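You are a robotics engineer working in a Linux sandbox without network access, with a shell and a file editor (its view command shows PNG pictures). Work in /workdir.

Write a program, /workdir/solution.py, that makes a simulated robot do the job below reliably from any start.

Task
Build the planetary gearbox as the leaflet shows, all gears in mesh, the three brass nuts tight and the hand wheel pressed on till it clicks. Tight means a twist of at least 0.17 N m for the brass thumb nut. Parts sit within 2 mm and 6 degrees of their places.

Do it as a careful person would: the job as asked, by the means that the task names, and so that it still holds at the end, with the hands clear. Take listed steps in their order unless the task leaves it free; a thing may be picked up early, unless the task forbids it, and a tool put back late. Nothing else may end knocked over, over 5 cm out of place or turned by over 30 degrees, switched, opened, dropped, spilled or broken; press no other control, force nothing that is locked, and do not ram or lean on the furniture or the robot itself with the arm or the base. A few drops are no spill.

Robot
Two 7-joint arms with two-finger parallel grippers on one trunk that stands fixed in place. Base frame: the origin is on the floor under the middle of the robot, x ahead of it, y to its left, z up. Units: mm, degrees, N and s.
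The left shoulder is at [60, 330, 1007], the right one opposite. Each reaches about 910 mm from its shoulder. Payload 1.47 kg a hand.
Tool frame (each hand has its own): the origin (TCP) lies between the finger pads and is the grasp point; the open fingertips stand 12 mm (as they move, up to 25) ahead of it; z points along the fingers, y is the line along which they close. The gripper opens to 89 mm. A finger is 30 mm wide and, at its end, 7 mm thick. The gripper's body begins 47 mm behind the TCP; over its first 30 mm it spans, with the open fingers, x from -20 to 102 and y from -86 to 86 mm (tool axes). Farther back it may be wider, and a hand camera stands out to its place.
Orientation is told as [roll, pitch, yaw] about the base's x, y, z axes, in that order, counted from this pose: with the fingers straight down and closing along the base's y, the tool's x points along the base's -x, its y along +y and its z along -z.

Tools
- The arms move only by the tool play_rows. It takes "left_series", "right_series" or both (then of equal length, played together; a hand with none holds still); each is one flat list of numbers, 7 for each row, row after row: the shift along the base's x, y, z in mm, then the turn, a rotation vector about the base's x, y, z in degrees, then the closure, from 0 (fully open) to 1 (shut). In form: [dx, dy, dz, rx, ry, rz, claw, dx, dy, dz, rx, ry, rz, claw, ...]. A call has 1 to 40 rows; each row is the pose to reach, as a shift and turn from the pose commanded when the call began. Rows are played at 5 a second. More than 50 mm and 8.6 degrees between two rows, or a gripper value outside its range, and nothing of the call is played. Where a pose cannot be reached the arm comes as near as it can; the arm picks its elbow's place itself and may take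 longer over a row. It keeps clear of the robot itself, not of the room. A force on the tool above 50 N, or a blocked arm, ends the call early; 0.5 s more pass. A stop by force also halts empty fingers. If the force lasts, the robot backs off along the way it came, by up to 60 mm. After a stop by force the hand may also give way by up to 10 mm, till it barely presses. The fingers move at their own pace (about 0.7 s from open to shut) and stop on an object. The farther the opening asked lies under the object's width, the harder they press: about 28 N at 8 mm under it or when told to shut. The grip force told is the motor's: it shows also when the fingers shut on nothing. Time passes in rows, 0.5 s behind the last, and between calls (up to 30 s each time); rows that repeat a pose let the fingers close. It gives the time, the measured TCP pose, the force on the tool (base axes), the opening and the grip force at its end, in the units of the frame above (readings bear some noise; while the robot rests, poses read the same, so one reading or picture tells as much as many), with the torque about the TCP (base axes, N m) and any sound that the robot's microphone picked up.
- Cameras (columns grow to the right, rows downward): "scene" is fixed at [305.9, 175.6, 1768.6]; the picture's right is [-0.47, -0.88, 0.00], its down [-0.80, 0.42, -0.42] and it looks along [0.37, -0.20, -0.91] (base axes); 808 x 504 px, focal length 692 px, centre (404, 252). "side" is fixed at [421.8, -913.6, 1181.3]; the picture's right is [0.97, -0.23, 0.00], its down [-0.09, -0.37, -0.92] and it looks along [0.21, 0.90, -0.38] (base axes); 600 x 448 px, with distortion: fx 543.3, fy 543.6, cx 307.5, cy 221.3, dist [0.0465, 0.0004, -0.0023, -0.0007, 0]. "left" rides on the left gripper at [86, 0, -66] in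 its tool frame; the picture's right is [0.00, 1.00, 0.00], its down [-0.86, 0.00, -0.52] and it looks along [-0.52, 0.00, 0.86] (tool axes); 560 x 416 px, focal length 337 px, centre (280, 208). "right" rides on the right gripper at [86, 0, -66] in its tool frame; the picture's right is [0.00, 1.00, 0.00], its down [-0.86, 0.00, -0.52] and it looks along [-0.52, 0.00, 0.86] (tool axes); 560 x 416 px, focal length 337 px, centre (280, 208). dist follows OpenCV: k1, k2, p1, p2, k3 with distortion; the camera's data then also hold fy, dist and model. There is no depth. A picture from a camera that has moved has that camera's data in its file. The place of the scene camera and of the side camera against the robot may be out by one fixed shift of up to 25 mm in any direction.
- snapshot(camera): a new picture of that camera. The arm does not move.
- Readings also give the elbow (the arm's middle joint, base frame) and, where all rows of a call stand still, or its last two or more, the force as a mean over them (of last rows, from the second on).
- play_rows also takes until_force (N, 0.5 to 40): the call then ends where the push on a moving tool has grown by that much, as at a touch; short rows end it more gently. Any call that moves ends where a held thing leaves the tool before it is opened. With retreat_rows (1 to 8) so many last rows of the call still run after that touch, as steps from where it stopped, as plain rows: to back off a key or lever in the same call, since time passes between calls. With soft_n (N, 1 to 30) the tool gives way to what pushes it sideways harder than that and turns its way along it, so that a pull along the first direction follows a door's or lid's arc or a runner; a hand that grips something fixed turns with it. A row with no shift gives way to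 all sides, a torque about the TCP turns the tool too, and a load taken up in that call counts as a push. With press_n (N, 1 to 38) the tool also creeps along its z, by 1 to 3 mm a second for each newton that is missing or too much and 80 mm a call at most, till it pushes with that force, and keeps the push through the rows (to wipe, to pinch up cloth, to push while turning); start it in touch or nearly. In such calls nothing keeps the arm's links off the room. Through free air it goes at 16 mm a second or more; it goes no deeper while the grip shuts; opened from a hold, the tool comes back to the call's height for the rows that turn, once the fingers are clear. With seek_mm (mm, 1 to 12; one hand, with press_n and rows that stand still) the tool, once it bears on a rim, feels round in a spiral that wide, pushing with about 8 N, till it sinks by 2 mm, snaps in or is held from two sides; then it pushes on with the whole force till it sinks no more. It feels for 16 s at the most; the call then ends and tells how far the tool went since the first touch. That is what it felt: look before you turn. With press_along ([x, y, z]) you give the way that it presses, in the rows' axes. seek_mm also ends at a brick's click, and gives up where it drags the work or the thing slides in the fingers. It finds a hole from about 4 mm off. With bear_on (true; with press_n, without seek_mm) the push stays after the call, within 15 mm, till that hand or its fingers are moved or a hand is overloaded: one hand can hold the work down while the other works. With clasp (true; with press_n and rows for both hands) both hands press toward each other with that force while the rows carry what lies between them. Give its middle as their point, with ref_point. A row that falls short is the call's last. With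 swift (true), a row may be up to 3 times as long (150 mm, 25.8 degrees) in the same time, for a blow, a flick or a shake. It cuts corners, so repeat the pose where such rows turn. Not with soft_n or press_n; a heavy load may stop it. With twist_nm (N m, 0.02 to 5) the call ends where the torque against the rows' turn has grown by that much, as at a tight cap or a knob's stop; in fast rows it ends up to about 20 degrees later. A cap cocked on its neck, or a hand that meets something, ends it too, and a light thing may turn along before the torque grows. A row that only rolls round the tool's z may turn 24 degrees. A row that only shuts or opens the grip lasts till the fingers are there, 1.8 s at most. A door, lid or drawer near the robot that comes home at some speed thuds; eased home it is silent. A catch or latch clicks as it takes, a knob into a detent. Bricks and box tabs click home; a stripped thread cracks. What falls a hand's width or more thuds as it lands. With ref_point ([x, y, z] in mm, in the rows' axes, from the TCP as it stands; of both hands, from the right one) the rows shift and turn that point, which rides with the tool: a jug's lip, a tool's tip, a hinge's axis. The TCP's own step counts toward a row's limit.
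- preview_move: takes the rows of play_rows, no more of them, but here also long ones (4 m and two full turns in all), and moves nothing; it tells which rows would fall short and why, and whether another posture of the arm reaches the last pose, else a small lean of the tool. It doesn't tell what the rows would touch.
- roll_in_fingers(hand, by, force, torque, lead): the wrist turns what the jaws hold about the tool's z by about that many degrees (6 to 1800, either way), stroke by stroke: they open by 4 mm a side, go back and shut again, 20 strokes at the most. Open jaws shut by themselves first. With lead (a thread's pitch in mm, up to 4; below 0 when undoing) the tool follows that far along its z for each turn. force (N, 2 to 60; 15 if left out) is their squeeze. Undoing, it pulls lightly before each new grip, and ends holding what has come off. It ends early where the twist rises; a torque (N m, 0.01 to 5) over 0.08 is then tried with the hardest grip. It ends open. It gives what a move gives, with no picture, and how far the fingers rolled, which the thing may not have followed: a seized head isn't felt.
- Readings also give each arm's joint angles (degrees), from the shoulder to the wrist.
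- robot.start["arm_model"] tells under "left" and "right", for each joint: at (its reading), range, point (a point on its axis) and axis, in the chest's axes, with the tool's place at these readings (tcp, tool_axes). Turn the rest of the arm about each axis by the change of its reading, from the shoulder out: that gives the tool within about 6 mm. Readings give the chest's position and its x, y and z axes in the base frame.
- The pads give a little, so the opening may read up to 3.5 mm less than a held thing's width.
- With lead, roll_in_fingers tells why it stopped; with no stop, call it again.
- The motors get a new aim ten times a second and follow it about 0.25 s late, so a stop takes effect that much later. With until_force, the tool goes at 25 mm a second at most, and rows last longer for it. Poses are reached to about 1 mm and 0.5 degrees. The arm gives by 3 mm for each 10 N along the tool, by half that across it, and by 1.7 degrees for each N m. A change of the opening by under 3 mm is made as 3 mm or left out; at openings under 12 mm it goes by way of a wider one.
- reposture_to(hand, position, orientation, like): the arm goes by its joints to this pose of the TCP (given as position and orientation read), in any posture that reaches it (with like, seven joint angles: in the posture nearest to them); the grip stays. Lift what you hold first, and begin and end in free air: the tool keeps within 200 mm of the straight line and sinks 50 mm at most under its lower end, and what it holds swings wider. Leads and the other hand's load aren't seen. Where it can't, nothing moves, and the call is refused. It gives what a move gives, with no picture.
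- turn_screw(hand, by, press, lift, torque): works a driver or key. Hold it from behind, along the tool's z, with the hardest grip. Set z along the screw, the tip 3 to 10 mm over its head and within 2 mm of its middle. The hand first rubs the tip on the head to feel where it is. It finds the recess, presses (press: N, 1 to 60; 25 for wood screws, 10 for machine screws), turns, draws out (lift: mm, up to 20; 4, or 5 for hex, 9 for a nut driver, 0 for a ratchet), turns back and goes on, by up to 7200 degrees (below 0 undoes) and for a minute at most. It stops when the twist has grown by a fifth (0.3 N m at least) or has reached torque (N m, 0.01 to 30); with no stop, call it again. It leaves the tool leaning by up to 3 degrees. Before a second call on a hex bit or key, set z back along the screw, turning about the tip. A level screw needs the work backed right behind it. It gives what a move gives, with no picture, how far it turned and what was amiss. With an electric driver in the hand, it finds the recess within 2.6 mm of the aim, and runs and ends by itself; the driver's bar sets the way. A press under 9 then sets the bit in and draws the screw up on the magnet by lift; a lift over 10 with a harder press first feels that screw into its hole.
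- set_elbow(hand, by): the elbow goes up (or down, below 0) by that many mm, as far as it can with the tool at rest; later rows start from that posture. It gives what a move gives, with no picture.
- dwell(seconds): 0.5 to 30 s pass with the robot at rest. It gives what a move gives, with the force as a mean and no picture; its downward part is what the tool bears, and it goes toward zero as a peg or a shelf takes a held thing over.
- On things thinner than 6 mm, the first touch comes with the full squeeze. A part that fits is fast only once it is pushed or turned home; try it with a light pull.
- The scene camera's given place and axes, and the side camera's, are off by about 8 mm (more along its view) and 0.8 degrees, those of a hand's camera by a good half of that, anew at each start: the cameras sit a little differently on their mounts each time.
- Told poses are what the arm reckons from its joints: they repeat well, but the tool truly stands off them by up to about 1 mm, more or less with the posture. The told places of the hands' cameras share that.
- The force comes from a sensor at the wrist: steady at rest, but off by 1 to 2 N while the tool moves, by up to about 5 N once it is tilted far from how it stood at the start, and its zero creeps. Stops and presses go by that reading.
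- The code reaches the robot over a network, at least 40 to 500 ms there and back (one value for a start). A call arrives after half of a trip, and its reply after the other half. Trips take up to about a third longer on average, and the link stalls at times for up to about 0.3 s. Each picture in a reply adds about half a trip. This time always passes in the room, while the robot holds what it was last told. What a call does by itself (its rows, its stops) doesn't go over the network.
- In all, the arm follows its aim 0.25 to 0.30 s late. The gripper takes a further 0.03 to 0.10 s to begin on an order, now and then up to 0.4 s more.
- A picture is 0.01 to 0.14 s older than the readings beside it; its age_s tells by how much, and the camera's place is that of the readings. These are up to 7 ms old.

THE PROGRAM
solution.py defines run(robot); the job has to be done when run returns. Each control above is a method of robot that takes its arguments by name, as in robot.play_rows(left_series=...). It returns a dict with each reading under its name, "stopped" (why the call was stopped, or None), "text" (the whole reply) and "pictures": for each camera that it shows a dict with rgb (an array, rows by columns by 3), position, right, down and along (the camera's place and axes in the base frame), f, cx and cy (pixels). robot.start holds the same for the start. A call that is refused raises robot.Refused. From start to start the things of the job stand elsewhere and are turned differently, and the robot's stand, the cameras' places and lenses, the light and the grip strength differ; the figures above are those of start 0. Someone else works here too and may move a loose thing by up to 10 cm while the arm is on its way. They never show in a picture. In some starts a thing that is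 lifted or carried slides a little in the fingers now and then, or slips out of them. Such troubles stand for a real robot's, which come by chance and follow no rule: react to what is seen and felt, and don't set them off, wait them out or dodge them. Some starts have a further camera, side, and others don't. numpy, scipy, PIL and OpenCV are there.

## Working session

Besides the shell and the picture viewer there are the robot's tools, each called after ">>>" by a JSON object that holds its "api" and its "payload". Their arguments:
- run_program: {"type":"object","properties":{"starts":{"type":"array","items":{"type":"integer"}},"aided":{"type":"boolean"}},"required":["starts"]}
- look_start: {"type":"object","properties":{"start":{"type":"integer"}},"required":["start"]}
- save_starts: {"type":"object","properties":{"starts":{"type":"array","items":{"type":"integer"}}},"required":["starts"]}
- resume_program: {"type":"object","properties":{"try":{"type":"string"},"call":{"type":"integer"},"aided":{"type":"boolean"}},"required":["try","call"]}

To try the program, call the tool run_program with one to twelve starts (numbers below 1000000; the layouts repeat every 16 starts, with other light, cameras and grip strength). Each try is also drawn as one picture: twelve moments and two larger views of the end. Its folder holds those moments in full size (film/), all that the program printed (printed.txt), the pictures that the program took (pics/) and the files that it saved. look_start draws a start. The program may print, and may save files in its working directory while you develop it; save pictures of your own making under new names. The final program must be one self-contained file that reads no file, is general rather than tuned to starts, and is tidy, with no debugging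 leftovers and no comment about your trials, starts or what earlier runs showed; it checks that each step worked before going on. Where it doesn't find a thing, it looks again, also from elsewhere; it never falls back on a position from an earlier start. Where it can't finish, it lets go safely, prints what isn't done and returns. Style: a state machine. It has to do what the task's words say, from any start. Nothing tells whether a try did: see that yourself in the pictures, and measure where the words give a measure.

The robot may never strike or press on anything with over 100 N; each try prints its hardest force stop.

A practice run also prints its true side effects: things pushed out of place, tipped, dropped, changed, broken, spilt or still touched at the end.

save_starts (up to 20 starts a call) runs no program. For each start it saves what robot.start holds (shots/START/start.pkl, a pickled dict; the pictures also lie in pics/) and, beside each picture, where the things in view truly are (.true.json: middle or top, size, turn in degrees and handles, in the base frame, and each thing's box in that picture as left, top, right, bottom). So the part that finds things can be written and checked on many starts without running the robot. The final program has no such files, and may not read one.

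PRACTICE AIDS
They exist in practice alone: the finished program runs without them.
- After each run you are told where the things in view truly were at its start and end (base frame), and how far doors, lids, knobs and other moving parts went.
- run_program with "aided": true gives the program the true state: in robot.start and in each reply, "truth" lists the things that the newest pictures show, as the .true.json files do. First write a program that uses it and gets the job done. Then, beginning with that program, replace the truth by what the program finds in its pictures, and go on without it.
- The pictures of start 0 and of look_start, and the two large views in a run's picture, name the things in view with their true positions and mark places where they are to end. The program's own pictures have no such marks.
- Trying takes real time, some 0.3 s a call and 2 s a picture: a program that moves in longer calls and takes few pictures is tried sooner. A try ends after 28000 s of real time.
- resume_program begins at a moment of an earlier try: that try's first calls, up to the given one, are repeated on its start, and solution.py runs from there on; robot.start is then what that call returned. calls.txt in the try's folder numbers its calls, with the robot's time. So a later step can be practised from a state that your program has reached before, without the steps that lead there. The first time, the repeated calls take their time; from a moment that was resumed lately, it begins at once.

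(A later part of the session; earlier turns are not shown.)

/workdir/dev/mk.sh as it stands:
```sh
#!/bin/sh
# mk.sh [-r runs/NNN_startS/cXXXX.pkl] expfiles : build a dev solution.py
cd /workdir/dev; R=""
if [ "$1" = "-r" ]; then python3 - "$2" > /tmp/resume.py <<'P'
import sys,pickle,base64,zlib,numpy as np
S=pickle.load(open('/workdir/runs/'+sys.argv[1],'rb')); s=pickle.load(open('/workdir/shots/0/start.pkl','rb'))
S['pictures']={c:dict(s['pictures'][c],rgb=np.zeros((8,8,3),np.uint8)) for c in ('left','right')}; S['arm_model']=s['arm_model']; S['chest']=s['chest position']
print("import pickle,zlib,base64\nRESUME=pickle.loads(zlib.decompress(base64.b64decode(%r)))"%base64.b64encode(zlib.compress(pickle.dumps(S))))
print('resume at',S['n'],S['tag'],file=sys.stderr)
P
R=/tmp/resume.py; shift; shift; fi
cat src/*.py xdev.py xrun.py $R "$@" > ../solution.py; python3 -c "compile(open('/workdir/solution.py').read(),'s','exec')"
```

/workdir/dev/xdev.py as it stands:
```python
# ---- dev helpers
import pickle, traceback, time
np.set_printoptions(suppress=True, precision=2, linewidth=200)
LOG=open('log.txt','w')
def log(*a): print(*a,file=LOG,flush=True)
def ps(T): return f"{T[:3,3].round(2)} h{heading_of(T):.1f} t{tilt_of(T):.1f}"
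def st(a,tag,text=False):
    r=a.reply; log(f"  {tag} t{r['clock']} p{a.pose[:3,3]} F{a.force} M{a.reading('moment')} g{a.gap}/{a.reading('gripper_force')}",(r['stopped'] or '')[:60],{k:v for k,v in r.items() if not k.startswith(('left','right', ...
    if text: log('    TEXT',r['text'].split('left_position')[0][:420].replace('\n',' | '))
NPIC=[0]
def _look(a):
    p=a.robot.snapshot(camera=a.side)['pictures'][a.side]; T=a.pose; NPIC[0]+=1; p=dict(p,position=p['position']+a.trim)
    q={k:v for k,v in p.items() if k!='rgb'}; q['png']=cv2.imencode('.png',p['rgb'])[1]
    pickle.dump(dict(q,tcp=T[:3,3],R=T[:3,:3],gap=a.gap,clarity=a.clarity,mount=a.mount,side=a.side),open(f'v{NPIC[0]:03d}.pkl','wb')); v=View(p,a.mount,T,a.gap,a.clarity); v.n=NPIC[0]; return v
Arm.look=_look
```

```bash
cd /workdir/dev; echo "CAP[0]=470" > /tmp/cap.py; ./mk.sh -r 025_start65/c0130.pkl /tmp/cap.py; head -20 lib.py; sed -n 44,66p ../runs/025_start65/log.txt | cut -c1-220
```

```text
"""dev: load the sources as one module"""
import glob,pickle,sys,os,time,json
for _f in sorted(glob.glob('/workdir/dev/src/*.py')): exec(compile(open(_f).read(),_f,'exec'))
from PIL import Image
np.set_printoptions(suppress=True,precision=2,linewidth=200)
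def lv(f,mount=None):
    p=pickle.load(open(f,'rb'))
    if 'png' in p: p['rgb']=cv2.imdecode(p['png'],1)
    return View(p,p.get('mount') if mount is None else mount,frame(p['tcp'],p['R']) if 'tcp' in p else None,p.get('gap',0),p.get('clarity',1.0))
def ps(T): return f"{T[:3,3].round(2)} h{heading_of(T):.1f} t{tilt_of(T):.1f}"
def crop(v,c,half,size,items=(),others=(),text='',gam=0.75):
    sc=size/(2*half); c=v.project(np.array(c,float)); M=np.array([[sc,0,sc*(half-c[0])],[0,sc,sc*(half-c[1])]])
    im=cv2.warpAffine(v.rgb,M,(size,size),flags=cv2.INTER_CUBIC); im=(255*(im/255.)**gam).astype(np.uint8)
    for k,(sh,T) in enumerate(items):
        for q in v.outline(sh,T,[o for o in list(items)+list(others) if o[1] is not T])[1]@M[:,:2].T+M[:,2]: cv2.circle(im,(int(q[0]*4),int(q[1]*4)),3,[(255,0,255),(0,255,0),(0,255,255)][k%3],-1,cv2.LINE_AA,2)
    cv2.putText(im,text,(3,12),0,0.42,(255,255,0),1); return im
def sheet(T,cols,out='/tmp/a.png'):
    T=list(T)
    while len(T)%cols: T.append(T[0]*0)
    Image.fromarray(np.vstack([np.hstack(T[i:i+cols]) for i in range(0,len(T),cols)])).save(out)
CHECK 123 t345 fit_part large bearing
  held v42 [ 0.   -0.09 27.32] p1.9 r0.7 h59.7 0.71
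  box [42] [623.72  32.73 754.2 ] h-0.2 t0.0 0.62
  settled [ 0.14  0.1  -0.08]
  held v43 [ 0.04 -0.14 27.52] p1.9 r0.7 h59.7 0.70
  box [43] [623.91  32.73 754.12] h-0.2 t0.0 0.61
  !stop t355.9 p[622.9   33.8  816.71] F[ 0.2  0.1 -0.2] M[-0.02, 0.01, 0.0] g31.5/25.8 stopped in row 11 (left hand): the force on the tool passed  {'stops so far': '1, the hardest at 50 N'}
      stopped in row 11 (left hand): the force on the tool passed its limit at 50 N (the readings are from after the stop); the commanded pose is now the me [-0.2  0.5  1.6]
  lowered 6.1 lat [-0.4  0.4] mouth [0. 0.] 0.0 F [ 0.2  0.1 -0.2]
  !stop t356.6 p[622.1   34.5  816.71] F[-0.1  0.1 -0.1] M[-0.01, -0.03, 0.0] g40.5/0.1 stopped in row 1 (left hand): the force on the tool passed i {'stops so far': '2, the hardest at 50 N'}
      stopped in row 1 (left hand): the force on the tool passed its limit at 50 N (the readings are from after the stop); the commanded pose is now the mea [-0.8  0.7  0. ]
CHECK 130 t358 check large bearing
  box [45] [623.77  32.56 754.14] h-0.2 t0.0 0.72
  float v45 
  SEATED large bearing v45 [ 0.  -0.6  4. ] h-1.4 t11.0 s0.79 f0.98 d0.1
TROUBLE check the large bearing is not in its place [8, -2]
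CHECK 134 t363 recover large bearing
  box [46] [623.71  33.21 754.07] h-0.2 t0.0 0.79
CHECK 142 t374 search_gearbox large bearing
  ONBOX large bearing v50 ('[-6.97 -4.11  3.52] h22.3 t42.5', np.float64(0.5), np.float32(0.91))
CHECK 146 t380 review large bearing
CHECK 146 t380 choose large bearing
  inspect large bearing v52 Noneresume at 130 check large bearing
```

>>> {"api": "resume_program", "payload": {"try": "025_start65", "call": 130}}

```text
start 65: the program ran to its end; ended at 498 s after 55 calls; force stops 2, the hardest at 50 N; side effects: none; picture: runs/026_start65/film.png
truly, at the start (base frame, mm): gearbox base middle [715.0, -120.0, 796.0], turned -90.0 degrees; large bearing middle [816.0, -182.0, 758.0], turned 16.0 degrees; output carrier middle [788.0, -255.0, 773.0], turned -65.0 degrees; middle carrier middle [660.0, -301.0, 768.0], turned 139.0 degrees; planet gear middle [527.0, 116.0, 745.0], turned 17.0 degrees; planet gear middle [769.0, 230.0, 745.0], turned -59.0 degrees; planet gear middle [701.0, 163.0, 759.0], turned -61.0 degrees; planet gear middle [617.0, 229.0, 745.0], turned -75.0 degrees; planet gear middle [626.0, 167.0, 759.0], turned -30.0 degrees; planet gear middle [604.0, 30.0, 759.0], turned -5.0 degrees; ring gear middle [783.0, 142.0, 763.0], turned -90.0 degrees; ring gear middle [796.0, 31.0, 763.0], turned 87.0 degrees; input sun gear middle [529.0, -252.0, 764.0], turned 67.0 degrees; gearbox cover middle [801.0, -468.0, 757.0], turned 30.0 degrees; small bearing middle [560.0, -76.0, 757.0], turned 135.0 degrees; shaft spacer middle [527.0, 39.0, 745.0], turned 153.0 degrees
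truly, at the end (base frame, mm): gearbox base middle [623.0, 33.0, 796.0], turned -90.0 degrees; large bearing middle [623.0, 33.0, 787.0], turned 110.0 degrees; output carrier middle [623.0, 33.0, 790.0], turned -3.0 degrees; middle carrier middle [660.0, -301.0, 768.0], turned 139.0 degrees; planet gear middle [527.0, 116.0, 745.0], turned 17.0 degrees; planet gear middle [769.0, 230.0, 745.0], turned -59.0 degrees; planet gear middle [701.0, 163.0, 759.0], turned -61.0 degrees; planet gear middle [617.0, 229.0, 745.0], turned -75.0 degrees; planet gear middle [626.0, 167.0, 759.0], turned -30.0 degrees; planet gear middle [683.0, 248.0, 745.0], turned 8.0 degrees; ring gear middle [783.0, 142.0, 763.0], turned -90.0 degrees; ring gear middle [796.0, 31.0, 763.0], turned 87.0 degrees; input sun gear middle [529.0, -252.0, 764.0], turned 67.0 degrees; gearbox cover middle [801.0, -468.0, 757.0], turned 30.0 degrees; small bearing middle [560.0, -76.0, 757.0], turned 135.0 degrees; shaft spacer middle [527.0, 39.0, 745.0], turned 153.0 degrees
Not done: the planet is not fitted; the planet is not fitted; the planet is not fitted; the ring is not fitted; the middle carrier is not fitted; the planet is not fitted; the planet is not fitted; the planet is not fitted; the ring is not fitted; the input sun is not fitted; the cover is not fitted; the small bearing is not fitted; the nut is not fitted; the nut is not fitted; the nut is not fitted; the spacer is not fitted; the hand wheel is not fitted
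```

```bash
cd /workdir/dev; cut -c1-220 ../runs/026_start65/log.txt | head -50
```

```text
CHECK 130 t0 check large bearing
  box [45] [623.84  32.49 754.24] h-0.2 t0.0 0.73
  float v45 
  SEATED large bearing v45 [0.  0.1 3.4] h-0.1 t3.2 s0.64 f0.99 d0.2
  box [46] [623.77  33.   754.15] h-0.2 t0.0 0.62
  settled [ 0.3  -0.24 -0.22]
  !stop t374.5 p[624.2   32.8  816.11] F[-0.4  0.7  0.6] M[-0.08, -0.05, 0.0] g0.0/22.5 stopped in row 20 (left hand): the force on the tool changed {'stops so far': '2, the hardest at 50 N'}
       [ 0.3 -0.5  7. ]
  pushed -0.0
  box [48] [624.17  32.64 754.32] h-0.2 t0.0 0.76
  float v48 
  SEATED large bearing v48 [0.2 0.2 0.6] h1.4 t1.5 s0.83 f0.99 d0.3
  float v48 
CHECK 143 t381 choose output carrier
  inspect output carrier v50 [ 787.6  -253.65  754.  ] h55.8 t0.0
CHECK 148 t396 fetch output carrier
  grip output carrier right g57.6 F[-0.2  0.5  0. ] [-1.7  -0.   40.61] p5.3 r0.0 h60.3
  held0 v52 [-1.61 -0.22 40.47] p5.5 r-0.0 h60.7 0.57
CHECK 154 t414 fit_part output carrier
  held v53 [-1.16 -0.15 40.14] p5.7 r0.0 h60.4 0.65
  box [53] [622.64  34.21 754.12] h0.2 t0.0 0.73
  settled [-0.31 -0.09  0.42]
  held v54 [-1.18 -0.44 40.09] p5.7 r0.0 h60.5 0.65
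  box [54] [622.28  34.1  754.13] h0.2 t0.0 0.74
  settled [-0.23 -0.04 -0.15]
  held v55 [-1.18 -0.36 40.33] p5.7 r0.0 h60.6 0.59
  box [55] [622.47  34.36 754.06] h0.2 t0.0 0.72
  !stop t433.3 p[621.5   31.5  827.49] F[-0.1  0.3 -0.2] M[-0.08, 0.0, -0.03] g57.6/24.4 stopped in row 16 (right hand): the force on the tool change {'stops so far': '2, the hardest at 50 N'}
       [-0.1 -0.2 13.7]
  lowered 14.5 lat [0.2 0.1] mouth [0. 0.] 0.0 F [-0.1  0.3 -0.2]
  settled [ 0.52 -0.19 -0.12]
  !stop t443.2 p[621.6   32.1  828.19] F[-0.1 -0.3  0.3] M[-0.05, -0.02, -0.02] g57.6/24.2 stopped in row 8 (right hand): the force on the tool changed {'stops so far': '2, the hardest at 50 N'}
       [ 0.8  0.6 14.4]
  lowered 15.2 lat [0.1 0.4] mouth [0.4 0.8] 0.0 F [-0.1 -0.3  0.3]
  settled [ 0.51 -0.14  0.01]
  lowered 0.9 lat [-0.3  0.1] mouth [-0.4 -0.8] 0.0 F [ 0.1  0.3 -0.1]
CHECK 171 t459 check output carrier
  box [57] [622.48  34.2  753.86] h0.2 t0.0 0.80
  float v57 [0.  0.5]h-2.7
  SEATED output carrier v57 [0.  0.3 0.4] h-2.6 t0.4 s0.82 f0.99 d0.0
  float v57 [0.  0.5]h-2.7
CHECK 175 t464 choose planet
  inspect planet v59 [527.24 116.04 740.  ] h46.7 t0.0
CHECK 180 t480 fetch planet
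CAP
CHECK 180 t480 finish planet
```

```bash
cd /workdir/dev; ./mk.sh; rm -rf src_027; cp -r src src_027
```

```text
(no output)
```

>>> {"api": "run_program", "payload": {"starts": [89,86,66,78,87,95,81,85,68,76,77]}}

```text
start 89: the program ran to its end; ended at 2164 s after 664 calls; force stops 0; side effects: none; picture: runs/027_start89/film.png
truly, at the start (base frame, mm): gearbox base middle [698.0, 45.0, 796.0], turned -90.0 degrees; large bearing middle [569.0, 9.0, 758.0], turned -164.0 degrees; output carrier middle [772.0, -90.0, 773.0], turned -65.0 degrees; middle carrier middle [554.0, -260.0, 768.0], turned 177.0 degrees; planet gear middle [715.0, 328.0, 759.0], turned -80.0 degrees; planet gear middle [537.0, 189.0, 759.0], turned 57.0 degrees; planet gear middle [677.0, 218.0, 759.0], turned 131.0 degrees; planet gear middle [560.0, 322.0, 759.0], turned -114.0 degrees; planet gear middle [621.0, 293.0, 759.0], turned 73.0 degrees; planet gear middle [587.0, 194.0, 759.0], turned -5.0 degrees; ring gear middle [809.0, 378.0, 760.0], turned 144.0 degrees; ring gear middle [765.0, 182.0, 763.0], turned -90.0 degrees; input sun gear middle [717.0, -188.0, 778.0], turned -108.0 degrees; gearbox cover middle [766.0, -277.0, 761.0], turned -5.0 degrees; small bearing middle [530.0, -38.0, 751.0], turned 90.0 degrees; shaft spacer middle [802.0, 41.0, 759.0], turned -56.0 degrees
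truly, at the end (base frame, mm): gearbox base middle [601.0, 56.0, 796.0], turned -90.0 degrees; large bearing middle [601.0, 57.0, 787.0], turned -120.0 degrees; output carrier middle [601.0, 57.0, 790.0], turned 0.0 degrees; middle carrier middle [601.0, 56.0, 811.0], turned -119.0 degrees; planet gear middle [591.0, 38.0, 820.0], turned -13.0 degrees; planet gear middle [623.0, 56.0, 802.0], turned 73.0 degrees; planet gear middle [591.0, 38.0, 802.0], turned -165.0 degrees; planet gear middle [623.0, 56.0, 820.0], turned -107.0 degrees; planet gear middle [590.0, 75.0, 820.0], turned 45.0 degrees; planet gear middle [590.0, 75.0, 802.0], turned -13.0 degrees; ring gear middle [598.0, 50.0, 818.0], turned 150.0 degrees; ring gear middle [607.0, 56.0, 799.0], turned -90.0 degrees; input sun gear middle [601.0, 57.0, 839.0], turned -89.0 degrees; gearbox cover middle [608.0, 57.0, 834.0], turned -90.0 degrees; small bearing middle [600.0, 57.0, 839.0], turned -150.0 degrees; shaft spacer middle [600.0, 57.0, 848.0], turned -71.0 degrees
The gearbox is built.

start 86: the program ran to its end; ended at 2282 s after 730 calls; force stops 0; side effects: none; picture: runs/027_start86/film.png
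truly, at the start (base frame, mm): gearbox base middle [715.0, -170.0, 796.0], turned -90.0 degrees; large bearing middle [574.0, -328.0, 758.0], turned 147.0 degrees; output carrier middle [818.0, -287.0, 771.0], turned -16.0 degrees; middle carrier middle [664.0, -308.0, 768.0], turned 85.0 degrees; planet gear middle [615.0, -111.0, 759.0], turned -34.0 degrees; planet gear middle [669.0, -13.0, 759.0], turned 158.0 degrees; planet gear middle [804.0, 176.0, 745.0], turned -110.0 degrees; planet gear middle [615.0, 196.0, 745.0], turned 30.0 degrees; planet gear middle [617.0, 161.0, 752.0], turned 173.0 degrees; planet gear middle [604.0, -20.0, 759.0], turned -5.0 degrees; ring gear middle [783.0, 92.0, 763.0], turned -90.0 degrees; ring gear middle [783.0, -33.0, 763.0], turned -90.0 degrees; input sun gear middle [528.0, -243.0, 764.0], turned 94.0 degrees; gearbox cover middle [785.0, -428.0, 761.0], turned -90.0 degrees; small bearing middle [543.0, -410.0, 751.0], turned 85.0 degrees; shaft spacer middle [629.0, -370.0, 759.0], turned -68.0 degrees
truly, at the end (base frame, mm): gearbox base middle [636.0, -129.0, 796.0], turned -90.0 degrees; large bearing middle [635.0, -129.0, 787.0], turned 149.0 degrees; output carrier middle [636.0, -129.0, 790.0], turned 1.0 degrees; middle carrier middle [636.0, -128.0, 811.0], turned 120.0 degrees; planet gear middle [625.0, -110.0, 802.0], turned -135.0 degrees; planet gear middle [657.0, -129.0, 802.0], turned 137.0 degrees; planet gear middle [657.0, -128.0, 820.0], turned -46.0 degrees; planet gear middle [625.0, -110.0, 820.0], turned -15.0 degrees; planet gear middle [625.0, -147.0, 820.0], turned 167.0 degrees; planet gear middle [625.0, -148.0, 802.0], turned -14.0 degrees; ring gear middle [642.0, -129.0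, 818.0], turned -90.0 degrees; ring gear middle [642.0, -129.0, 799.0], turned -90.0 degrees; input sun gear middle [635.0, -128.0, 839.0], turned 120.0 degrees; gearbox cover middle [642.0, -128.0, 834.0], turned -90.0 degrees; small bearing middle [635.0, -128.0, 839.0], turned -140.0 degrees; shaft spacer middle [635.0, -128.0, 848.0], turned -72.0 degrees
move_part: the planet is not in the hand
The gearbox is built.

start 66: the program ran to its end; ended at 2238 s after 716 calls; force stops 0; side effects: none; picture: runs/027_start66/film.png
truly, at the start (base frame, mm): gearbox base middle [715.0, 30.0, 796.0], turned -90.0 degrees; large bearing middle [542.0, 176.0, 753.0], turned -52.0 degrees; output carrier middle [811.0, -193.0, 771.0], turned 100.0 degrees; middle carrier middle [625.0, -209.0, 768.0], turned -10.0 degrees; planet gear middle [610.0, 46.0, 759.0], turned 48.0 degrees; planet gear middle [785.0, 377.0, 745.0], turned 174.0 degrees; planet gear middle [655.0, 214.0, 759.0], turned -116.0 degrees; planet gear middle [583.0, 397.0, 745.0], turned -142.0 degrees; planet gear middle [528.0, 242.0, 745.0], turned 172.0 degrees; planet gear middle [604.0, 180.0, 759.0], turned -5.0 degrees; ring gear middle [783.0, 292.0, 763.0], turned -90.0 degrees; ring gear middle [783.0, 167.0, 763.0], turned -90.0 degrees; input sun gear middle [747.0, -172.0, 778.0], turned 95.0 degrees; gearbox cover middle [756.0, -313.0, 757.0], turned -177.0 degrees; small bearing middle [524.0, -78.0, 743.0], turned 177.0 degrees; shaft spacer middle [680.0, -93.0, 759.0], turned 109.0 degrees
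truly, at the end (base frame, mm): gearbox base middle [629.0, 23.0, 796.0], turned -90.0 degrees; large bearing middle [629.0, 22.0, 787.0], turned 10.0 degrees; output carrier middle [629.0, 22.0, 790.0], turned 120.0 degrees; middle carrier middle [629.0, 21.0, 811.0], turned 1.0 degrees; planet gear middle [618.0, 3.0, 802.0], turned 14.0 degrees; planet gear middle [618.0, 3.0, 820.0], turned 103.0 degrees; planet gear middle [651.0, 22.0, 802.0], turned -104.0 degrees; planet gear middle [650.0, 22.0, 820.0], turned -136.0 degrees; planet gear middle [618.0, 40.0, 820.0], turned 134.0 degrees; planet gear middle [618.0, 41.0, 802.0], turned -49.0 degrees; ring gear middle [635.0, 22.0, 818.0], turned -90.0 degrees; ring gear middle [635.0, 23.0, 799.0], turned -90.0 degrees; input sun gear middle [628.0, 23.0, 839.0], turned 123.0 degrees; gearbox cover middle [625.0, 17.0, 834.0], turned 150.0 degrees; small bearing middle [628.0, 23.0, 839.0], turned -180.0 degrees; shaft spacer middle [628.0, 23.0, 848.0], turned 111.0 degrees
fetch: the planet is no longer where it was
The gearbox is built.

start 78: the program ran to its end; ended at 2000 s after 646 calls; force stops 0; side effects: none; picture: runs/027_start78/film.png
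truly, at the start (base frame, mm): gearbox base middle [702.0, -67.0, 796.0], turned -89.0 degrees; large bearing middle [637.0, 135.0, 758.0], turned 101.0 degrees; output carrier middle [777.0, -201.0, 773.0], turned -64.0 degrees; middle carrier middle [653.0, -193.0, 768.0], turned 75.0 degrees; planet gear middle [683.0, 204.0, 759.0], turned 103.0 degrees; planet gear middle [518.0, -98.0, 745.0], turned 104.0 degrees; planet gear middle [526.0, 25.0, 752.0], turned -54.0 degrees; planet gear middle [554.0, 230.0, 759.0], turned 160.0 degrees; planet gear middle [583.0, 296.0, 745.0], turned -162.0 degrees; planet gear middle [588.0, 81.0, 759.0], turned -4.0 degrees; ring gear middle [843.0, 237.0, 760.0], turned 57.0 degrees; ring gear middle [767.0, 71.0, 763.0], turned -89.0 degrees; input sun gear middle [860.0, -319.0, 764.0], turned 122.0 degrees; gearbox cover middle [762.0, -387.0, 761.0], turned -67.0 degrees; small bearing middle [522.0, 98.0, 743.0], turned -13.0 degrees; shaft spacer middle [660.0, 82.0, 759.0], turned -73.0 degrees
truly, at the end (base frame, mm): gearbox base middle [621.0, -47.0, 796.0], turned -89.0 degrees; large bearing middle [621.0, -46.0, 787.0], turned 56.0 degrees; output carrier middle [621.0, -46.0, 790.0], turned 0.0 degrees; middle carrier middle [621.0, -47.0, 811.0], turned 121.0 degrees; planet gear middle [610.0, -28.0, 820.0], turned 74.0 degrees; planet gear middle [610.0, -28.0, 802.0], turned -134.0 degrees; planet gear middle [611.0, -65.0, 802.0], turned -16.0 degrees; planet gear middle [611.0, -65.0, 820.0], turned 75.0 degrees; planet gear middle [643.0, -46.0, 820.0], turned -164.0 degrees; planet gear middle [643.0, -46.0, 802.0], turned -43.0 degrees; ring gear middle [618.0, -41.0, 818.0], turned 31.0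 degrees; ring gear middle [628.0, -46.0, 799.0], turned -89.0 degrees; input sun gear middle [621.0, -46.0, 839.0], turned -178.0 degrees; gearbox cover middle [618.0, -41.0, 834.0], turned 31.0 degrees; small bearing middle [621.0, -47.0, 839.0], turned 14.0 degrees; shaft spacer middle [621.0, -47.0, 848.0], turned -104.0 degrees
The gearbox is built.

start 87: the program ran to its end; ended at 2273 s after 734 calls; force stops 0; side effects: none; picture: runs/027_start87/film.png
truly, at the start (base frame, mm): gearbox base middle [715.0, -70.0, 796.0], turned -90.0 degrees; large bearing middle [556.0, 96.0, 758.0], turned -87.0 degrees; output carrier middle [601.0, -117.0, 771.0], turned -6.0 degrees; middle carrier middle [695.0, -205.0, 768.0], turned -100.0 degrees; planet gear middle [663.0, 186.0, 759.0], turned -159.0 degrees; planet gear middle [608.0, 20.0, 759.0], turned 165.0 degrees; planet gear middle [816.0, -72.0, 759.0], turned -68.0 degrees; planet gear middle [637.0, 267.0, 745.0], turned -36.0 degrees; planet gear middle [584.0, 219.0, 759.0], turned 132.0 degrees; planet gear middle [604.0, 80.0, 759.0], turned -5.0 degrees; ring gear middle [777.0, 271.0, 759.0], turned -151.0 degrees; ring gear middle [783.0, 67.0, 763.0], turned -90.0 degrees; input sun gear middle [614.0, -422.0, 764.0], turned -66.0 degrees; gearbox cover middle [806.0, -395.0, 760.0], turned 77.0 degrees; small bearing middle [543.0, -50.0, 751.0], turned 81.0 degrees; shaft spacer middle [760.0, -270.0, 759.0], turned 76.0 degrees
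truly, at the end (base frame, mm): gearbox base middle [619.0, -74.0, 796.0], turned -88.0 degrees; large bearing middle [618.0, -74.0, 787.0], turned -134.0 degrees; output carrier middle [618.0, -74.0, 790.0], turned 2.0 degrees; middle carrier middle [619.0, -75.0, 811.0], turned -118.0 degrees; planet gear middle [607.0, -57.0, 820.0], turned -164.0 degrees; planet gear middle [609.0, -94.0, 802.0], turned 167.0 degrees; planet gear middle [607.0, -56.0, 802.0], turned -74.0 degrees; planet gear middle [640.0, -74.0, 820.0], turned -104.0 degrees; planet gear middle [608.0, -94.0, 820.0], turned -71.0 degrees; planet gear middle [640.0, -73.0, 802.0], turned -40.0 degrees; ring gear middle [615.0, -80.0, 818.0], turned 152.0 degrees; ring gear middle [625.0, -74.0, 799.0], turned -87.0 degrees; input sun gear middle [618.0, -75.0, 839.0], turned -28.0 degrees; gearbox cover middle [615.0, -80.0, 834.0], turned 152.0 degrees; small bearing middle [618.0, -75.0, 839.0], turned 32.0 degrees; shaft spacer middle [618.0, -75.0, 848.0], turned 108.0 degrees
shift_base: the right arm did not get through
fetch: the planet is no longer where it was
The gearbox is built.

start 95: the program ran to its end; ended at 2524 s after 825 calls; force stops 0; side effects: none; picture: runs/027_start95/film.png
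truly, at the start (base frame, mm): gearbox base middle [715.0, -170.0, 796.0], turned -90.0 degrees; large bearing middle [539.0, -161.0, 752.0], turned 103.0 degrees; output carrier middle [726.0, -276.0, 771.0], turned -4.0 degrees; middle carrier middle [564.0, -271.0, 768.0], turned 100.0 degrees; planet gear middle [687.0, 81.0, 759.0], turned 128.0 degrees; planet gear middle [776.0, 190.0, 745.0], turned 3.0 degrees; planet gear middle [702.0, 18.0, 759.0], turned 43.0 degrees; planet gear middle [594.0, 134.0, 759.0], turned -154.0 degrees; planet gear middle [637.0, 173.0, 745.0], turned 4.0 degrees; planet gear middle [604.0, -20.0, 759.0], turned -5.0 degrees; ring gear middle [783.0, 92.0, 763.0], turned -90.0 degrees; ring gear middle [783.0, -33.0, 763.0], turned -90.0 degrees; input sun gear middle [666.0, -447.0, 778.0], turned -42.0 degrees; gearbox cover middle [794.0, -486.0, 761.0], turned -148.0 degrees; small bearing middle [538.0, -97.0, 743.0], turned -6.0 degrees; shaft spacer middle [799.0, -129.0, 759.0], turned 157.0 degrees
truly, at the end (base frame, mm): gearbox base middle [643.0, -123.0, 796.0], turned -90.0 degrees; large bearing middle [642.0, -123.0, 787.0], turned 44.0 degrees; output carrier middle [642.0, -123.0, 790.0], turned 0.0 degrees; middle carrier middle [643.0, -122.0, 811.0], turned 120.0 degrees; planet gear middle [632.0, -104.0, 802.0], turned 73.0 degrees; planet gear middle [664.0, -123.0, 820.0], turned 15.0 degrees; planet gear middle [663.0, -122.0, 802.0], turned 45.0 degrees; planet gear middle [632.0, -142.0, 820.0], turned -165.0 degrees; planet gear middle [632.0, -104.0, 820.0], turned 16.0 degrees; planet gear middle [632.0, -141.0, 802.0], turned -43.0 degrees; ring gear middle [649.0, -123.0, 818.0],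 turned -90.0 degrees; ring gear middle [640.0, -117.0, 799.0], turned 30.0 degrees; input sun gear middle [643.0, -123.0, 839.0], turned 0.0 degrees; gearbox cover middle [640.0, -129.0, 834.0], turned 150.0 degrees; small bearing middle [643.0, -123.0, 839.0], turned -150.0 degrees; shaft spacer middle [643.0, -123.0, 848.0], turned -158.0 degrees
fit_part: the left arm did not get through
fetch: the cover is no longer where it was
fit_part: the right arm did not get through
move_part: the left arm did not get through
The gearbox is built.

start 81: the program ran to its end; ended at 2357 s after 722 calls; force stops 0; side effects: none; picture: runs/027_start81/film.png
truly, at the start (base frame, mm): gearbox base middle [715.0, -120.0, 796.0], turned -90.0 degrees; large bearing middle [816.0, -182.0, 758.0], turned 16.0 degrees; output carrier middle [788.0, -255.0, 773.0], turned -65.0 degrees; middle carrier middle [660.0, -301.0, 768.0], turned 139.0 degrees; planet gear middle [527.0, 116.0, 745.0], turned 17.0 degrees; planet gear middle [769.0, 230.0, 745.0], turned -59.0 degrees; planet gear middle [701.0, 163.0, 759.0], turned -61.0 degrees; planet gear middle [617.0, 229.0, 745.0], turned -75.0 degrees; planet gear middle [626.0, 167.0, 759.0], turned -30.0 degrees; planet gear middle [604.0, 30.0, 759.0], turned -5.0 degrees; ring gear middle [783.0, 142.0, 763.0], turned -90.0 degrees; ring gear middle [796.0, 31.0, 763.0], turned 87.0 degrees; input sun gear middle [529.0, -252.0, 764.0], turned 67.0 degrees; gearbox cover middle [801.0, -468.0, 757.0], turned 30.0 degrees; small bearing middle [560.0, -76.0, 757.0], turned 135.0 degrees; shaft spacer middle [527.0, 39.0, 745.0], turned 153.0 degrees
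truly, at the end (base frame, mm): gearbox base middle [617.0, 35.0, 796.0], turned -90.0 degrees; large bearing middle [617.0, 35.0, 787.0], turned 66.0 degrees; output carrier middle [617.0, 35.0, 790.0], turned 0.0 degrees; middle carrier middle [617.0, 35.0, 811.0], turned 120.0 degrees; planet gear middle [606.0, 16.0, 802.0], turned -133.0 degrees; planet gear middle [606.0, 16.0, 820.0], turned 47.0 degrees; planet gear middle [638.0, 35.0, 802.0], turned -45.0 degrees; planet gear middle [606.0, 54.0, 820.0], turned -47.0 degrees; planet gear middle [606.0, 53.0, 802.0], turned -77.0 degrees; planet gear middle [639.0, 35.0, 820.0], turned 15.0 degrees; ring gear middle [624.0, 35.0, 799.0], turned -90.0 degrees; ring gear middle [614.0, 29.0, 818.0], turned 150.0 degrees; input sun gear middle [616.0, 36.0, 839.0], turned 90.0 degrees; gearbox cover middle [614.0, 41.0, 834.0], turned 30.0 degrees; small bearing middle [616.0, 36.0, 839.0], turned 150.0 degrees; shaft spacer middle [616.0, 36.0, 848.0], turned -81.0 degrees
fetch: the large bearing is not in the hand
The gearbox is built.

start 85: the program ran to its end; ended at 2492 s after 696 calls; force stops 0; side effects: none; picture: runs/027_start85/film.png
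truly, at the start (base frame, mm): gearbox base middle [715.0, -20.0, 796.0], turned -90.0 degrees; large bearing middle [545.0, 138.0, 754.0], turned -144.0 degrees; output carrier middle [804.0, -182.0, 771.0], turned 121.0 degrees; middle carrier middle [695.0, -155.0, 768.0], turned -100.0 degrees; planet gear middle [776.0, 342.0, 745.0], turned -130.0 degrees; planet gear middle [700.0, 150.0, 759.0], turned -81.0 degrees; planet gear middle [599.0, -109.0, 759.0], turned -144.0 degrees; planet gear middle [553.0, 328.0, 745.0], turned -159.0 degrees; planet gear middle [633.0, 220.0, 759.0], turned 168.0 degrees; planet gear middle [604.0, 130.0, 759.0], turned -5.0 degrees; ring gear middle [783.0, 242.0, 763.0], turned -90.0 degrees; ring gear middle [783.0, 117.0, 763.0], turned -90.0 degrees; input sun gear middle [648.0, -394.0, 764.0], turned 106.0 degrees; gearbox cover middle [766.0, -341.0, 762.0], turned 67.0 degrees; small bearing middle [581.0, -294.0, 757.0], turned 123.0 degrees; shaft spacer middle [644.0, 170.0, 759.0], turned -62.0 degrees
truly, at the end (base frame, mm): gearbox base middle [629.0, 21.0, 796.0], turned -91.0 degrees; large bearing middle [629.0, 21.0, 787.0], turned -103.0 degrees; output carrier middle [630.0, 21.0, 790.0], turned -121.0 degrees; middle carrier middle [629.0, 20.0, 811.0], turned -121.0 degrees; planet gear middle [619.0, 2.0, 820.0], turned -76.0 degrees; planet gear middle [651.0, 20.0, 802.0], turned -76.0 degrees; planet gear middle [618.0, 2.0, 802.0], turned -105.0 degrees; planet gear middle [651.0, 20.0, 820.0], turned -107.0 degrees; planet gear middle [619.0, 39.0, 820.0], turned 135.0 degrees; planet gear middle [619.0, 39.0, 802.0], turned -16.0 degrees; ring gear middle [636.0, 20.0, 818.0], turned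 -91.0 degrees; ring gear middle [636.0, 20.0, 799.0], turned -91.0 degrees; input sun gear middle [630.0, 21.0, 839.0], turned 150.0 degrees; gearbox cover middle [626.0, 14.0, 834.0], turned 149.0 degrees; small bearing middle [629.0, 21.0, 839.0], turned 150.0 degrees; shaft spacer middle [630.0, 21.0, 848.0], turned -172.0 degrees
fetch: the large bearing is not in the hand
fit_part: the left arm did not get through
The gearbox is built.

start 68: the program ran to its end; ended at 2330 s after 696 calls; force stops 0; side effects: none; picture: runs/027_start68/film.png
truly, at the start (base frame, mm): gearbox base middle [715.0, -170.0, 796.0], turned -90.0 degrees; large bearing middle [600.0, -85.0, 758.0], turned -90.0 degrees; output carrier middle [557.0, -480.0, 771.0], turned 158.0 degrees; middle carrier middle [686.0, -278.0, 768.0], turned -85.0 degrees; planet gear middle [668.0, 110.0, 759.0], turned -90.0 degrees; planet gear middle [574.0, 33.0, 759.0], turned 36.0 degrees; planet gear middle [578.0, -128.0, 759.0], turned -178.0 degrees; planet gear middle [569.0, 94.0, 759.0], turned -23.0 degrees; planet gear middle [587.0, 177.0, 745.0], turned -166.0 degrees; planet gear middle [604.0, -20.0, 759.0], turned -5.0 degrees; ring gear middle [767.0, 128.0, 763.0], turned 144.0 degrees; ring gear middle [795.0, -27.0, 763.0], turned -2.0 degrees; input sun gear middle [624.0, -298.0, 778.0], turned -46.0 degrees; gearbox cover middle [794.0, -471.0, 761.0], turned 1.0 degrees; small bearing middle [636.0, -377.0, 757.0], turned -149.0 degrees; shaft spacer middle [843.0, -225.0, 759.0], turned -176.0 degrees
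truly, at the end (base frame, mm): gearbox base middle [617.0, -116.0, 796.0], turned -90.0 degrees; large bearing middle [617.0, -116.0, 787.0], turned -113.0 degrees; output carrier middle [617.0, -116.0, 790.0], turned -121.0 degrees; middle carrier middle [617.0, -116.0, 811.0], turned -121.0 degrees; planet gear middle [607.0, -97.0, 820.0], turned -133.0 degrees; planet gear middle [606.0, -97.0, 802.0], turned -48.0 degrees; planet gear middle [638.0, -116.0, 802.0], turned 166.0 degrees; planet gear middle [606.0, -135.0, 820.0], turned -43.0 degrees; planet gear middle [639.0, -116.0, 820.0], turned 134.0 degrees; planet gear middle [606.0, -135.0, 802.0], turned -13.0 degrees; ring gear middle [614.0, -122.0, 818.0], turned 150.0 degrees; ring gear middle [614.0, -110.0, 799.0], turned 29.0 degrees; input sun gear middle [617.0, -116.0, 839.0], turned -32.0 degrees; gearbox cover middle [614.0, -110.0, 834.0], turned 30.0 degrees; small bearing middle [617.0, -116.0, 839.0], turned -132.0 degrees; shaft spacer middle [617.0, -116.0, 848.0], turned -177.0 degrees
fetch: the large bearing is not in the hand
The gearbox is built.

start 76: the program ran to its end; ended at 2243 s after 681 calls; force stops 1, the hardest at 50 N; side effects: none; picture: runs/027_start76/film.png
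truly, at the start (base frame, mm): gearbox base middle [715.0, -70.0, 796.0], turned -90.0 degrees; large bearing middle [669.0, 123.0, 758.0], turned 180.0 degrees; output carrier middle [788.0, -205.0, 773.0], turned -65.0 degrees; middle carrier middle [695.0, -205.0, 768.0], turned -100.0 degrees; planet gear middle [668.0, 210.0, 759.0], turned -90.0 degrees; planet gear middle [595.0, -91.0, 759.0], turned -139.0 degrees; planet gear middle [543.0, 58.0, 753.0], turned 105.0 degrees; planet gear middle [559.0, 233.0, 759.0], turned 118.0 degrees; planet gear middle [579.0, 298.0, 745.0], turned -162.0 degrees; planet gear middle [604.0, 80.0, 759.0], turned -5.0 degrees; ring gear middle [829.0, 254.0, 759.0], turned -52.0 degrees; ring gear middle [783.0, 67.0, 763.0], turned -90.0 degrees; input sun gear middle [562.0, -287.0, 778.0], turned -148.0 degrees; gearbox cover middle [791.0, -425.0, 755.0], turned -154.0 degrees; small bearing middle [619.0, -135.0, 757.0], turned 73.0 degrees; shaft spacer middle [531.0, 144.0, 745.0], turned -16.0 degrees
truly, at the end (base frame, mm): gearbox base middle [628.0, -29.0, 796.0], turned -91.0 degrees; large bearing middle [628.0, -29.0, 787.0], turned 134.0 degrees; output carrier middle [628.0, -29.0, 790.0], turned -1.0 degrees; middle carrier middle [628.0, -29.0, 811.0], turned -120.0 degrees; planet gear middle [618.0, -10.0, 820.0], turned -103.0 degrees; planet gear middle [617.0, -48.0, 802.0], turned -106.0 degrees; planet gear middle [649.0, -29.0, 802.0], turned 105.0 degrees; planet gear middle [617.0, -47.0, 820.0], turned 43.0 degrees; planet gear middle [650.0, -29.0, 820.0], turned -166.0 degrees; planet gear middle [617.0, -10.0, 802.0], turned -15.0 degrees; ring gear middle [634.0, -29.0, 818.0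], turned -91.0 degrees; ring gear middle [634.0, -29.0, 799.0], turned -90.0 degrees; input sun gear middle [628.0, -29.0, 839.0], turned -121.0 degrees; gearbox cover middle [635.0, -29.0, 834.0], turned -91.0 degrees; small bearing middle [628.0, -29.0, 839.0], turned 143.0 degrees; shaft spacer middle [628.0, -29.0, 848.0], turned -64.0 degrees
tighten_nut: the nut has not come tight
The gearbox is built.

start 77: the program ran to its end; ended at 2177 s after 700 calls; force stops 0; side effects: none; picture: runs/027_start77/film.png
truly, at the start (base frame, mm): gearbox base middle [715.0, 30.0, 796.0], turned -90.0 degrees; large bearing middle [600.0, 115.0, 758.0], turned -90.0 degrees; output carrier middle [788.0, -105.0, 773.0], turned -65.0 degrees; middle carrier middle [695.0, -105.0, 768.0], turned -100.0 degrees; planet gear middle [543.0, 169.0, 753.0], turned 63.0 degrees; planet gear middle [538.0, 117.0, 752.0], turned -88.0 degrees; planet gear middle [668.0, 186.0, 759.0], turned -56.0 degrees; planet gear middle [658.0, 243.0, 759.0], turned -154.0 degrees; planet gear middle [633.0, 363.0, 752.0], turned 16.0 degrees; planet gear middle [604.0, 180.0, 759.0], turned -5.0 degrees; ring gear middle [819.0, 370.0, 760.0], turned -122.0 degrees; ring gear middle [789.0, 205.0, 763.0], turned -111.0 degrees; input sun gear middle [578.0, -283.0, 778.0], turned 103.0 degrees; gearbox cover middle [752.0, -268.0, 761.0], turned 90.0 degrees; small bearing middle [536.0, 11.0, 743.0], turned -115.0 degrees; shaft spacer middle [618.0, -9.0, 759.0], turned 176.0 degrees
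truly, at the end (base frame, mm): gearbox base middle [635.0, 66.0, 796.0], turned -90.0 degrees; large bearing middle [635.0, 66.0, 787.0], turned -106.0 degrees; output carrier middle [635.0, 66.0, 790.0], turned 0.0 degrees; middle carrier middle [635.0, 66.0, 811.0], turned -120.0 degrees; planet gear middle [624.0, 47.0, 802.0], turned 105.0 degrees; planet gear middle [624.0, 47.0, 820.0], turned -15.0 degrees; planet gear middle [657.0, 66.0, 802.0], turned -47.0 degrees; planet gear middle [624.0, 85.0, 820.0], turned -167.0 degrees; planet gear middle [657.0, 66.0, 820.0], turned 14.0 degrees; planet gear middle [625.0, 84.0, 802.0], turned -15.0 degrees; ring gear middle [632.0, 60.0, 818.0], turned 149.0 degrees; ring gear middle [642.0, 66.0, 799.0], turned -90.0 degrees; input sun gear middle [634.0, 66.0, 839.0], turned 121.0 degrees; gearbox cover middle [631.0, 60.0, 834.0], turned 149.0 degrees; small bearing middle [634.0, 66.0, 839.0], turned 30.0 degrees; shaft spacer middle [634.0, 66.0, 848.0], turned -145.0 degrees
tighten_nut: the nut has not come tight
The gearbox is built.
```

```bash
cd /workdir/runs; for d in 027_start*; do echo "== $d $(grep -h 'TIGHT' $d/log.txt | tr -d '\n') $(grep -o 'WHEEL foot [0-9.]*' $d/log.txt)"; grep -n TROUBLE $d/log.txt | cut -c1-150; done
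```

```text
== 027_start66   TIGHT 1759.0  TIGHT 1704.0  TIGHT 1703.0 WHEEL foot 101.2
207:TROUBLE fetch the planet is no longer where it was [-5, 10]
== 027_start68   TIGHT 1733.0  TIGHT 1686.0  TIGHT 1686.0 WHEEL foot 101.1
39:TROUBLE fetch the large bearing is not in the hand [-2, 2]
== 027_start76   TIGHT 456.0  TIGHT 1705.0  TIGHT 1714.0 WHEEL foot 100.8
355:TROUBLE tighten_nut the nut has not come tight [40, -1]
== 027_start77   TIGHT 1774.0  TIGHT 17.0  TIGHT 1699.0 WHEEL foot 100.6
373:TROUBLE tighten_nut the nut has not come tight [22, 4]
== 027_start78   TIGHT 1721.0  TIGHT 1682.0  TIGHT 1714.0 WHEEL foot 100.9
== 027_start81   TIGHT 1788.0  TIGHT 1723.0  TIGHT 1713.0 WHEEL foot 101.3
30:TROUBLE fetch the large bearing is not in the hand [-14, 7]
== 027_start85   TIGHT 1743.0  TIGHT 1662.0  TIGHT 1884.0 WHEEL foot 100.9
23:TROUBLE fetch the large bearing is not in the hand [-27, -4]
419:TROUBLE fit_part the left arm did not get through [3, -10]
== 027_start86   TIGHT 1713.0  TIGHT 1708.0  TIGHT 1713.0 WHEEL foot 100.8
241:TROUBLE move_part the planet is not in the hand [26, 3]
== 027_start87   TIGHT 2008.0  TIGHT 1688.0  TIGHT 1729.0 WHEEL foot 100.7
32:TROUBLE shift_base the right arm did not get through [-1, 15]
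204:TROUBLE fetch the planet is no longer where it was [12, -4]
== 027_start89   TIGHT 1723.0  TIGHT 1672.0  TIGHT 1746.0 WHEEL foot 100.9
== 027_start95   TIGHT 1719.0  TIGHT 1689.0  TIGHT 1713.0 WHEEL foot 101.3
26:TROUBLE fit_part the left arm did not get through [5, 7]
318:TROUBLE fetch the cover is no longer where it was [-7, 8]
332:TROUBLE fit_part the right arm did not get through [-7, 10]
411:TROUBLE move_part the left arm did not get through [-16, -4]
```

```bash
cd /workdir/runs; for d in 027_start76 027_start77; do n=$(grep -n "TROUBLE tighten" $d/log.txt | cut -d: -f1); sed -n "$((n-26)),$((n+22))p" $d/log.txt | cut -c1-330; echo ======; done
```

```text
  inspect nut v162 [530.13 -80.26 739.7 ] h29.7 t0.0
CHECK 491 t1276 fetch nut
  grip nut left g23.7 F[ 0.7 -0.1  0.1] [-0.07 -0.01 31.28] p-0.3 r0.1 h-150.0
  held0 v164 [-0.8  -0.2  31.24] p-0.3 r0.1 h-150.0 0.65
CHECK 498 t1297 fit_part nut
  held v165 [-0.77 -0.14 30.66] p-0.3 r0.1 h-150.0 0.87
  box [165] [628.65 -31.51 754.06] h-0.6 t0.0 0.61
  settled [ 0.19 -0.16  0.36]
  held v166 [-0.8  -0.38 30.57] p-0.3 r0.1 h-149.9 0.87
  box [166] [628.46 -31.53 754.13] h-0.5 t0.0 0.62
  !stop t1316.2 p[606.1    9.2  868.58] F[ 0.4 -0.2 -1.9] M[0.02, 0.09, 0.01] g23.1/24.2 stopped in row 11 (left hand): the force on the tool changed {'stops so far': '1, the hardest at 50 N'}
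       [-0.4 -0.7  5.7]
  !short t1322.5 p[605.9    8.7  867.98] F[0.  2.  4.6] M[0.1, 0.18, 0.03] g23.1/23.9  {'stops so far': '1, the hardest at 50 N'}
       [ 1.   0.9 -0.6]
CHECK 508 t1326 check nut
  box [168] [629.39 -31.65 754.04] h-0.6 t0.0 0.65
  float v168 
  SEATED nut v168 [-0.5 -0.2  0.7] h-0.0 t0.4 s0.80 f1.00 d0.5
  float v168 
CHECK 512 t1333 choose nut
CHECK 512 t1333 tighten_nut nut
  box [169] [628.73 -31.1  754.24] h-0.7 t0.0 0.57
  settled [ 0.11 -0.97  0.16]
  * t1409.2 p[605.8    9.6  865.68] F[0.7 0.  0.1] M[-0.01, 0.11, 0.01] g36.0/0.0  {'stops so far': '1, the hardest at 50 N', 'fingers rolled': 1080.0, 'strokes': 7}
  * t1479.1 p[605.7    9.3  864.48] F[ 0.8 -0.1  0.3] M[0.0, 0.12, 0.01] g36.0/0.0  {'stops so far': '1, the hardest at 50 N', 'fingers rolled': 706.0, 'strokes': 7}
  * t1545.6 p[605.4   10.2  864.08] F[ 0.8 -0.1  0.2] M[0.01, 0.12, 0.01] g36.0/0.1  {'stops so far': '1, the hardest at 50 N', 'fingers rolled': 438.0, 'strokes': 9}
TROUBLE tighten_nut the nut has not come tight [40, -1]
CHECK 522 t1548 recover nut
  box [170] [628.91 -29.16 753.69] h-0.6 t0.0 0.67
CHECK 534 t1585 review nut
CHECK 534 t1585 choose nut
CHECK 534 t1585 tighten_nut nut
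  box [173] [628.26 -30.75 754.17] h-1.0 t0.0 0.50
  settled [-0.22  0.36  0.03]
  * t1681.2 p[605.3   10.5  868.88] F[ 0.5 -0.2  0.5] M[0.03, 0.08, -0.01] g36.4/0.1 the twist at the wrist rose to the torque asked for {'stops so far': '1, the hardest at 50 N', 'fingers rolled': 456.0, 'strokes': 10}
  TIGHT 456.0
  box [174] [627.9  -30.63 754.55] h-1.2 t0.0 0.55
  settled [-0.3  -0.13 -0.17]
  !stop t1698.5 p[605.1    9.3  872.58] F[ 0.6 -0.1  0.7] M[0.01, 0.08, 0.0] g0.0/22.3 stopped in row 17 (left hand): the force on the tool changed {'stops so far': '1, the hardest at 50 N'}
       [ 0.5 -0.2  5. ]
  pushed 0.5
CHECK 549 t1700 choose nut
  inspect nut v176 [ 553.21 -365.95  753.7 ] h17.0 t0.0
CHECK 555 t1714 fetch nut
  grip nut right g24.1 F[-1.   0.   0.5] [ 0.46  0.   31.07] p0.2 r-0.0 h15.0
  held0 v178 [-0.13  0.32 31.07] p0.2 r0.0 h15.0 0.83
CHECK 561 t1725 fit_part nut
  held v179 [-0.09  0.11 30.39] p0.2 r-0.0 h15.0 0.82
  box [179] [628.56 -28.82 754.86] h-1.1 t0.0 0.49
======
CHECK 520 t1501 choose nut
  inspect nut v171 [623.65 -70.95 753.3 ] h2.0 t0.0
CHECK 525 t1516 fetch nut
  grip nut right g23.9 F[ 0.1 -0.5 -0.1] [-0.1   0.02 30.48] p-0.1 r-0.2 h-30.5
  held0 v173 [-0.27 -0.45 30.46] p-0.1 r-0.2 h-30.5 0.74
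CHECK 531 t1527 fit_part nut
  held v174 [-0.29  0.11 29.61] p-0.1 r-0.2 h-30.5 0.62
  box [174] [634.91  66.84 753.85] h-0.1 t0.0 0.51
  settled [-0.19  0.31 -0.48]
  held v175 [-0.26  0.03 30.25] p-0.1 r-0.2 h-30.5 0.64
  box [175] [634.55  66.83 753.82] h-0.1 t0.0 0.50
  !stop t1548.0 p[611.4   26.5  868.88] F[ 0.2 -1.1 -0.9] M[0.08, -0.01, 0.03] g23.2/23.2 stopped in row 10 (right hand): the force on the tool change 
       [-0.1 -0.6  6.9]
  !short t1554.2 p[611.    26.   866.98] F[-3.9 -4.4  3.2] M[0.05, -0.05, 0.05] g23.2/24.0  
       [-0.5  0.2 -1.9]
CHECK 540 t1558 check nut
  box [177] [634.12  67.19 753.64] h-0.8 t0.0 0.67
  float v177 
  SEATED nut v177 [ 0.9 -0.7  1.8] h-0.0 t0.6 s0.81 f1.00 d0.6
  float v177 
CHECK 544 t1565 choose nut
CHECK 544 t1565 tighten_nut nut
  box [178] [634.63  66.36 754.3 ] h-0.5 t0.0 0.52
  settled [-0.08 -0.39 -0.44]
  * t1649.4 p[611.7   26.2  866.72] F[ 0.6  0.2 -0.5] M[0.02, 0.14, -0.05] g35.9/0.0  {'fingers rolled': 1080.0, 'strokes': 7}
  * t1706.8 p[610.8   27.   865.32] F[ 0.7  0.1 -0.3] M[0.03, 0.14, -0.05] g36.5/0.1 it turns too hard, or the strokes slip, at about 0.21 N m {'fingers rolled': 585.0, 'strokes': 6}
TROUBLE tighten_nut the nut has not come tight [22, 4]
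CHECK 554 t1710 recover nut
  box [179] [634.61  66.69 753.21] h-0.5 t0.0 0.71
CHECK 562 t1722 review nut
CHECK 562 t1722 choose nut
CHECK 562 t1722 tighten_nut nut
  box [182] [634.79  66.1  753.96] h-0.4 t0.0 0.52
  settled [ 0.09  0.51 -0.1 ]
  * t1748.7 p[611.4   26.2  868.02] F[ 0.5  0.1 -0.3] M[0.04, 0.12, -0.06] g36.5/0.2 the twist at the wrist rose to the torque asked for {'fingers rolled': 17.0, 'strokes': 2}
  TIGHT 17.0
  box [183] [634.78  66.09 754.17] h-0.3 t0.0 0.55
  settled [-0.24 -0.16 -0.05]
  !stop t1762.0 p[612.7   25.3  871.72] F[0.3 0.  0.5] M[0.08, 0.11, -0.05] g0.0/21.9 stopped in row 18 (left hand): the force on the tool changed 
       [ 0.4 -0.3  4.6]
  pushed 0.1
CHECK 575 t1764 choose nut
  inspect nut v185 [ 627.6  -302.92  739.3 ] h-0.8 t0.0
CHECK 580 t1778 plan_move nut
CHECK 580 t1778 move_part nut
  grip nut right g23.6 F[ 0.5 -0.6 -0.2] [ 7.24  0.   30.17] p-0.1 r-0.0 h-90.1
  held0 v187 [ 7.51 -0.11 30.15] p-0.1 r0.0 h-90.1 0.62
  !stop t1800.3 p[589.4  -86.8  783.68] F[-0.1 -0.3 -0.3] M[0.09, -0.03, 0.02] g23.6/23.8 stopped in row 10 (right hand): the force on the tool change 
       [-0.4  0.4  2.7]
======
```

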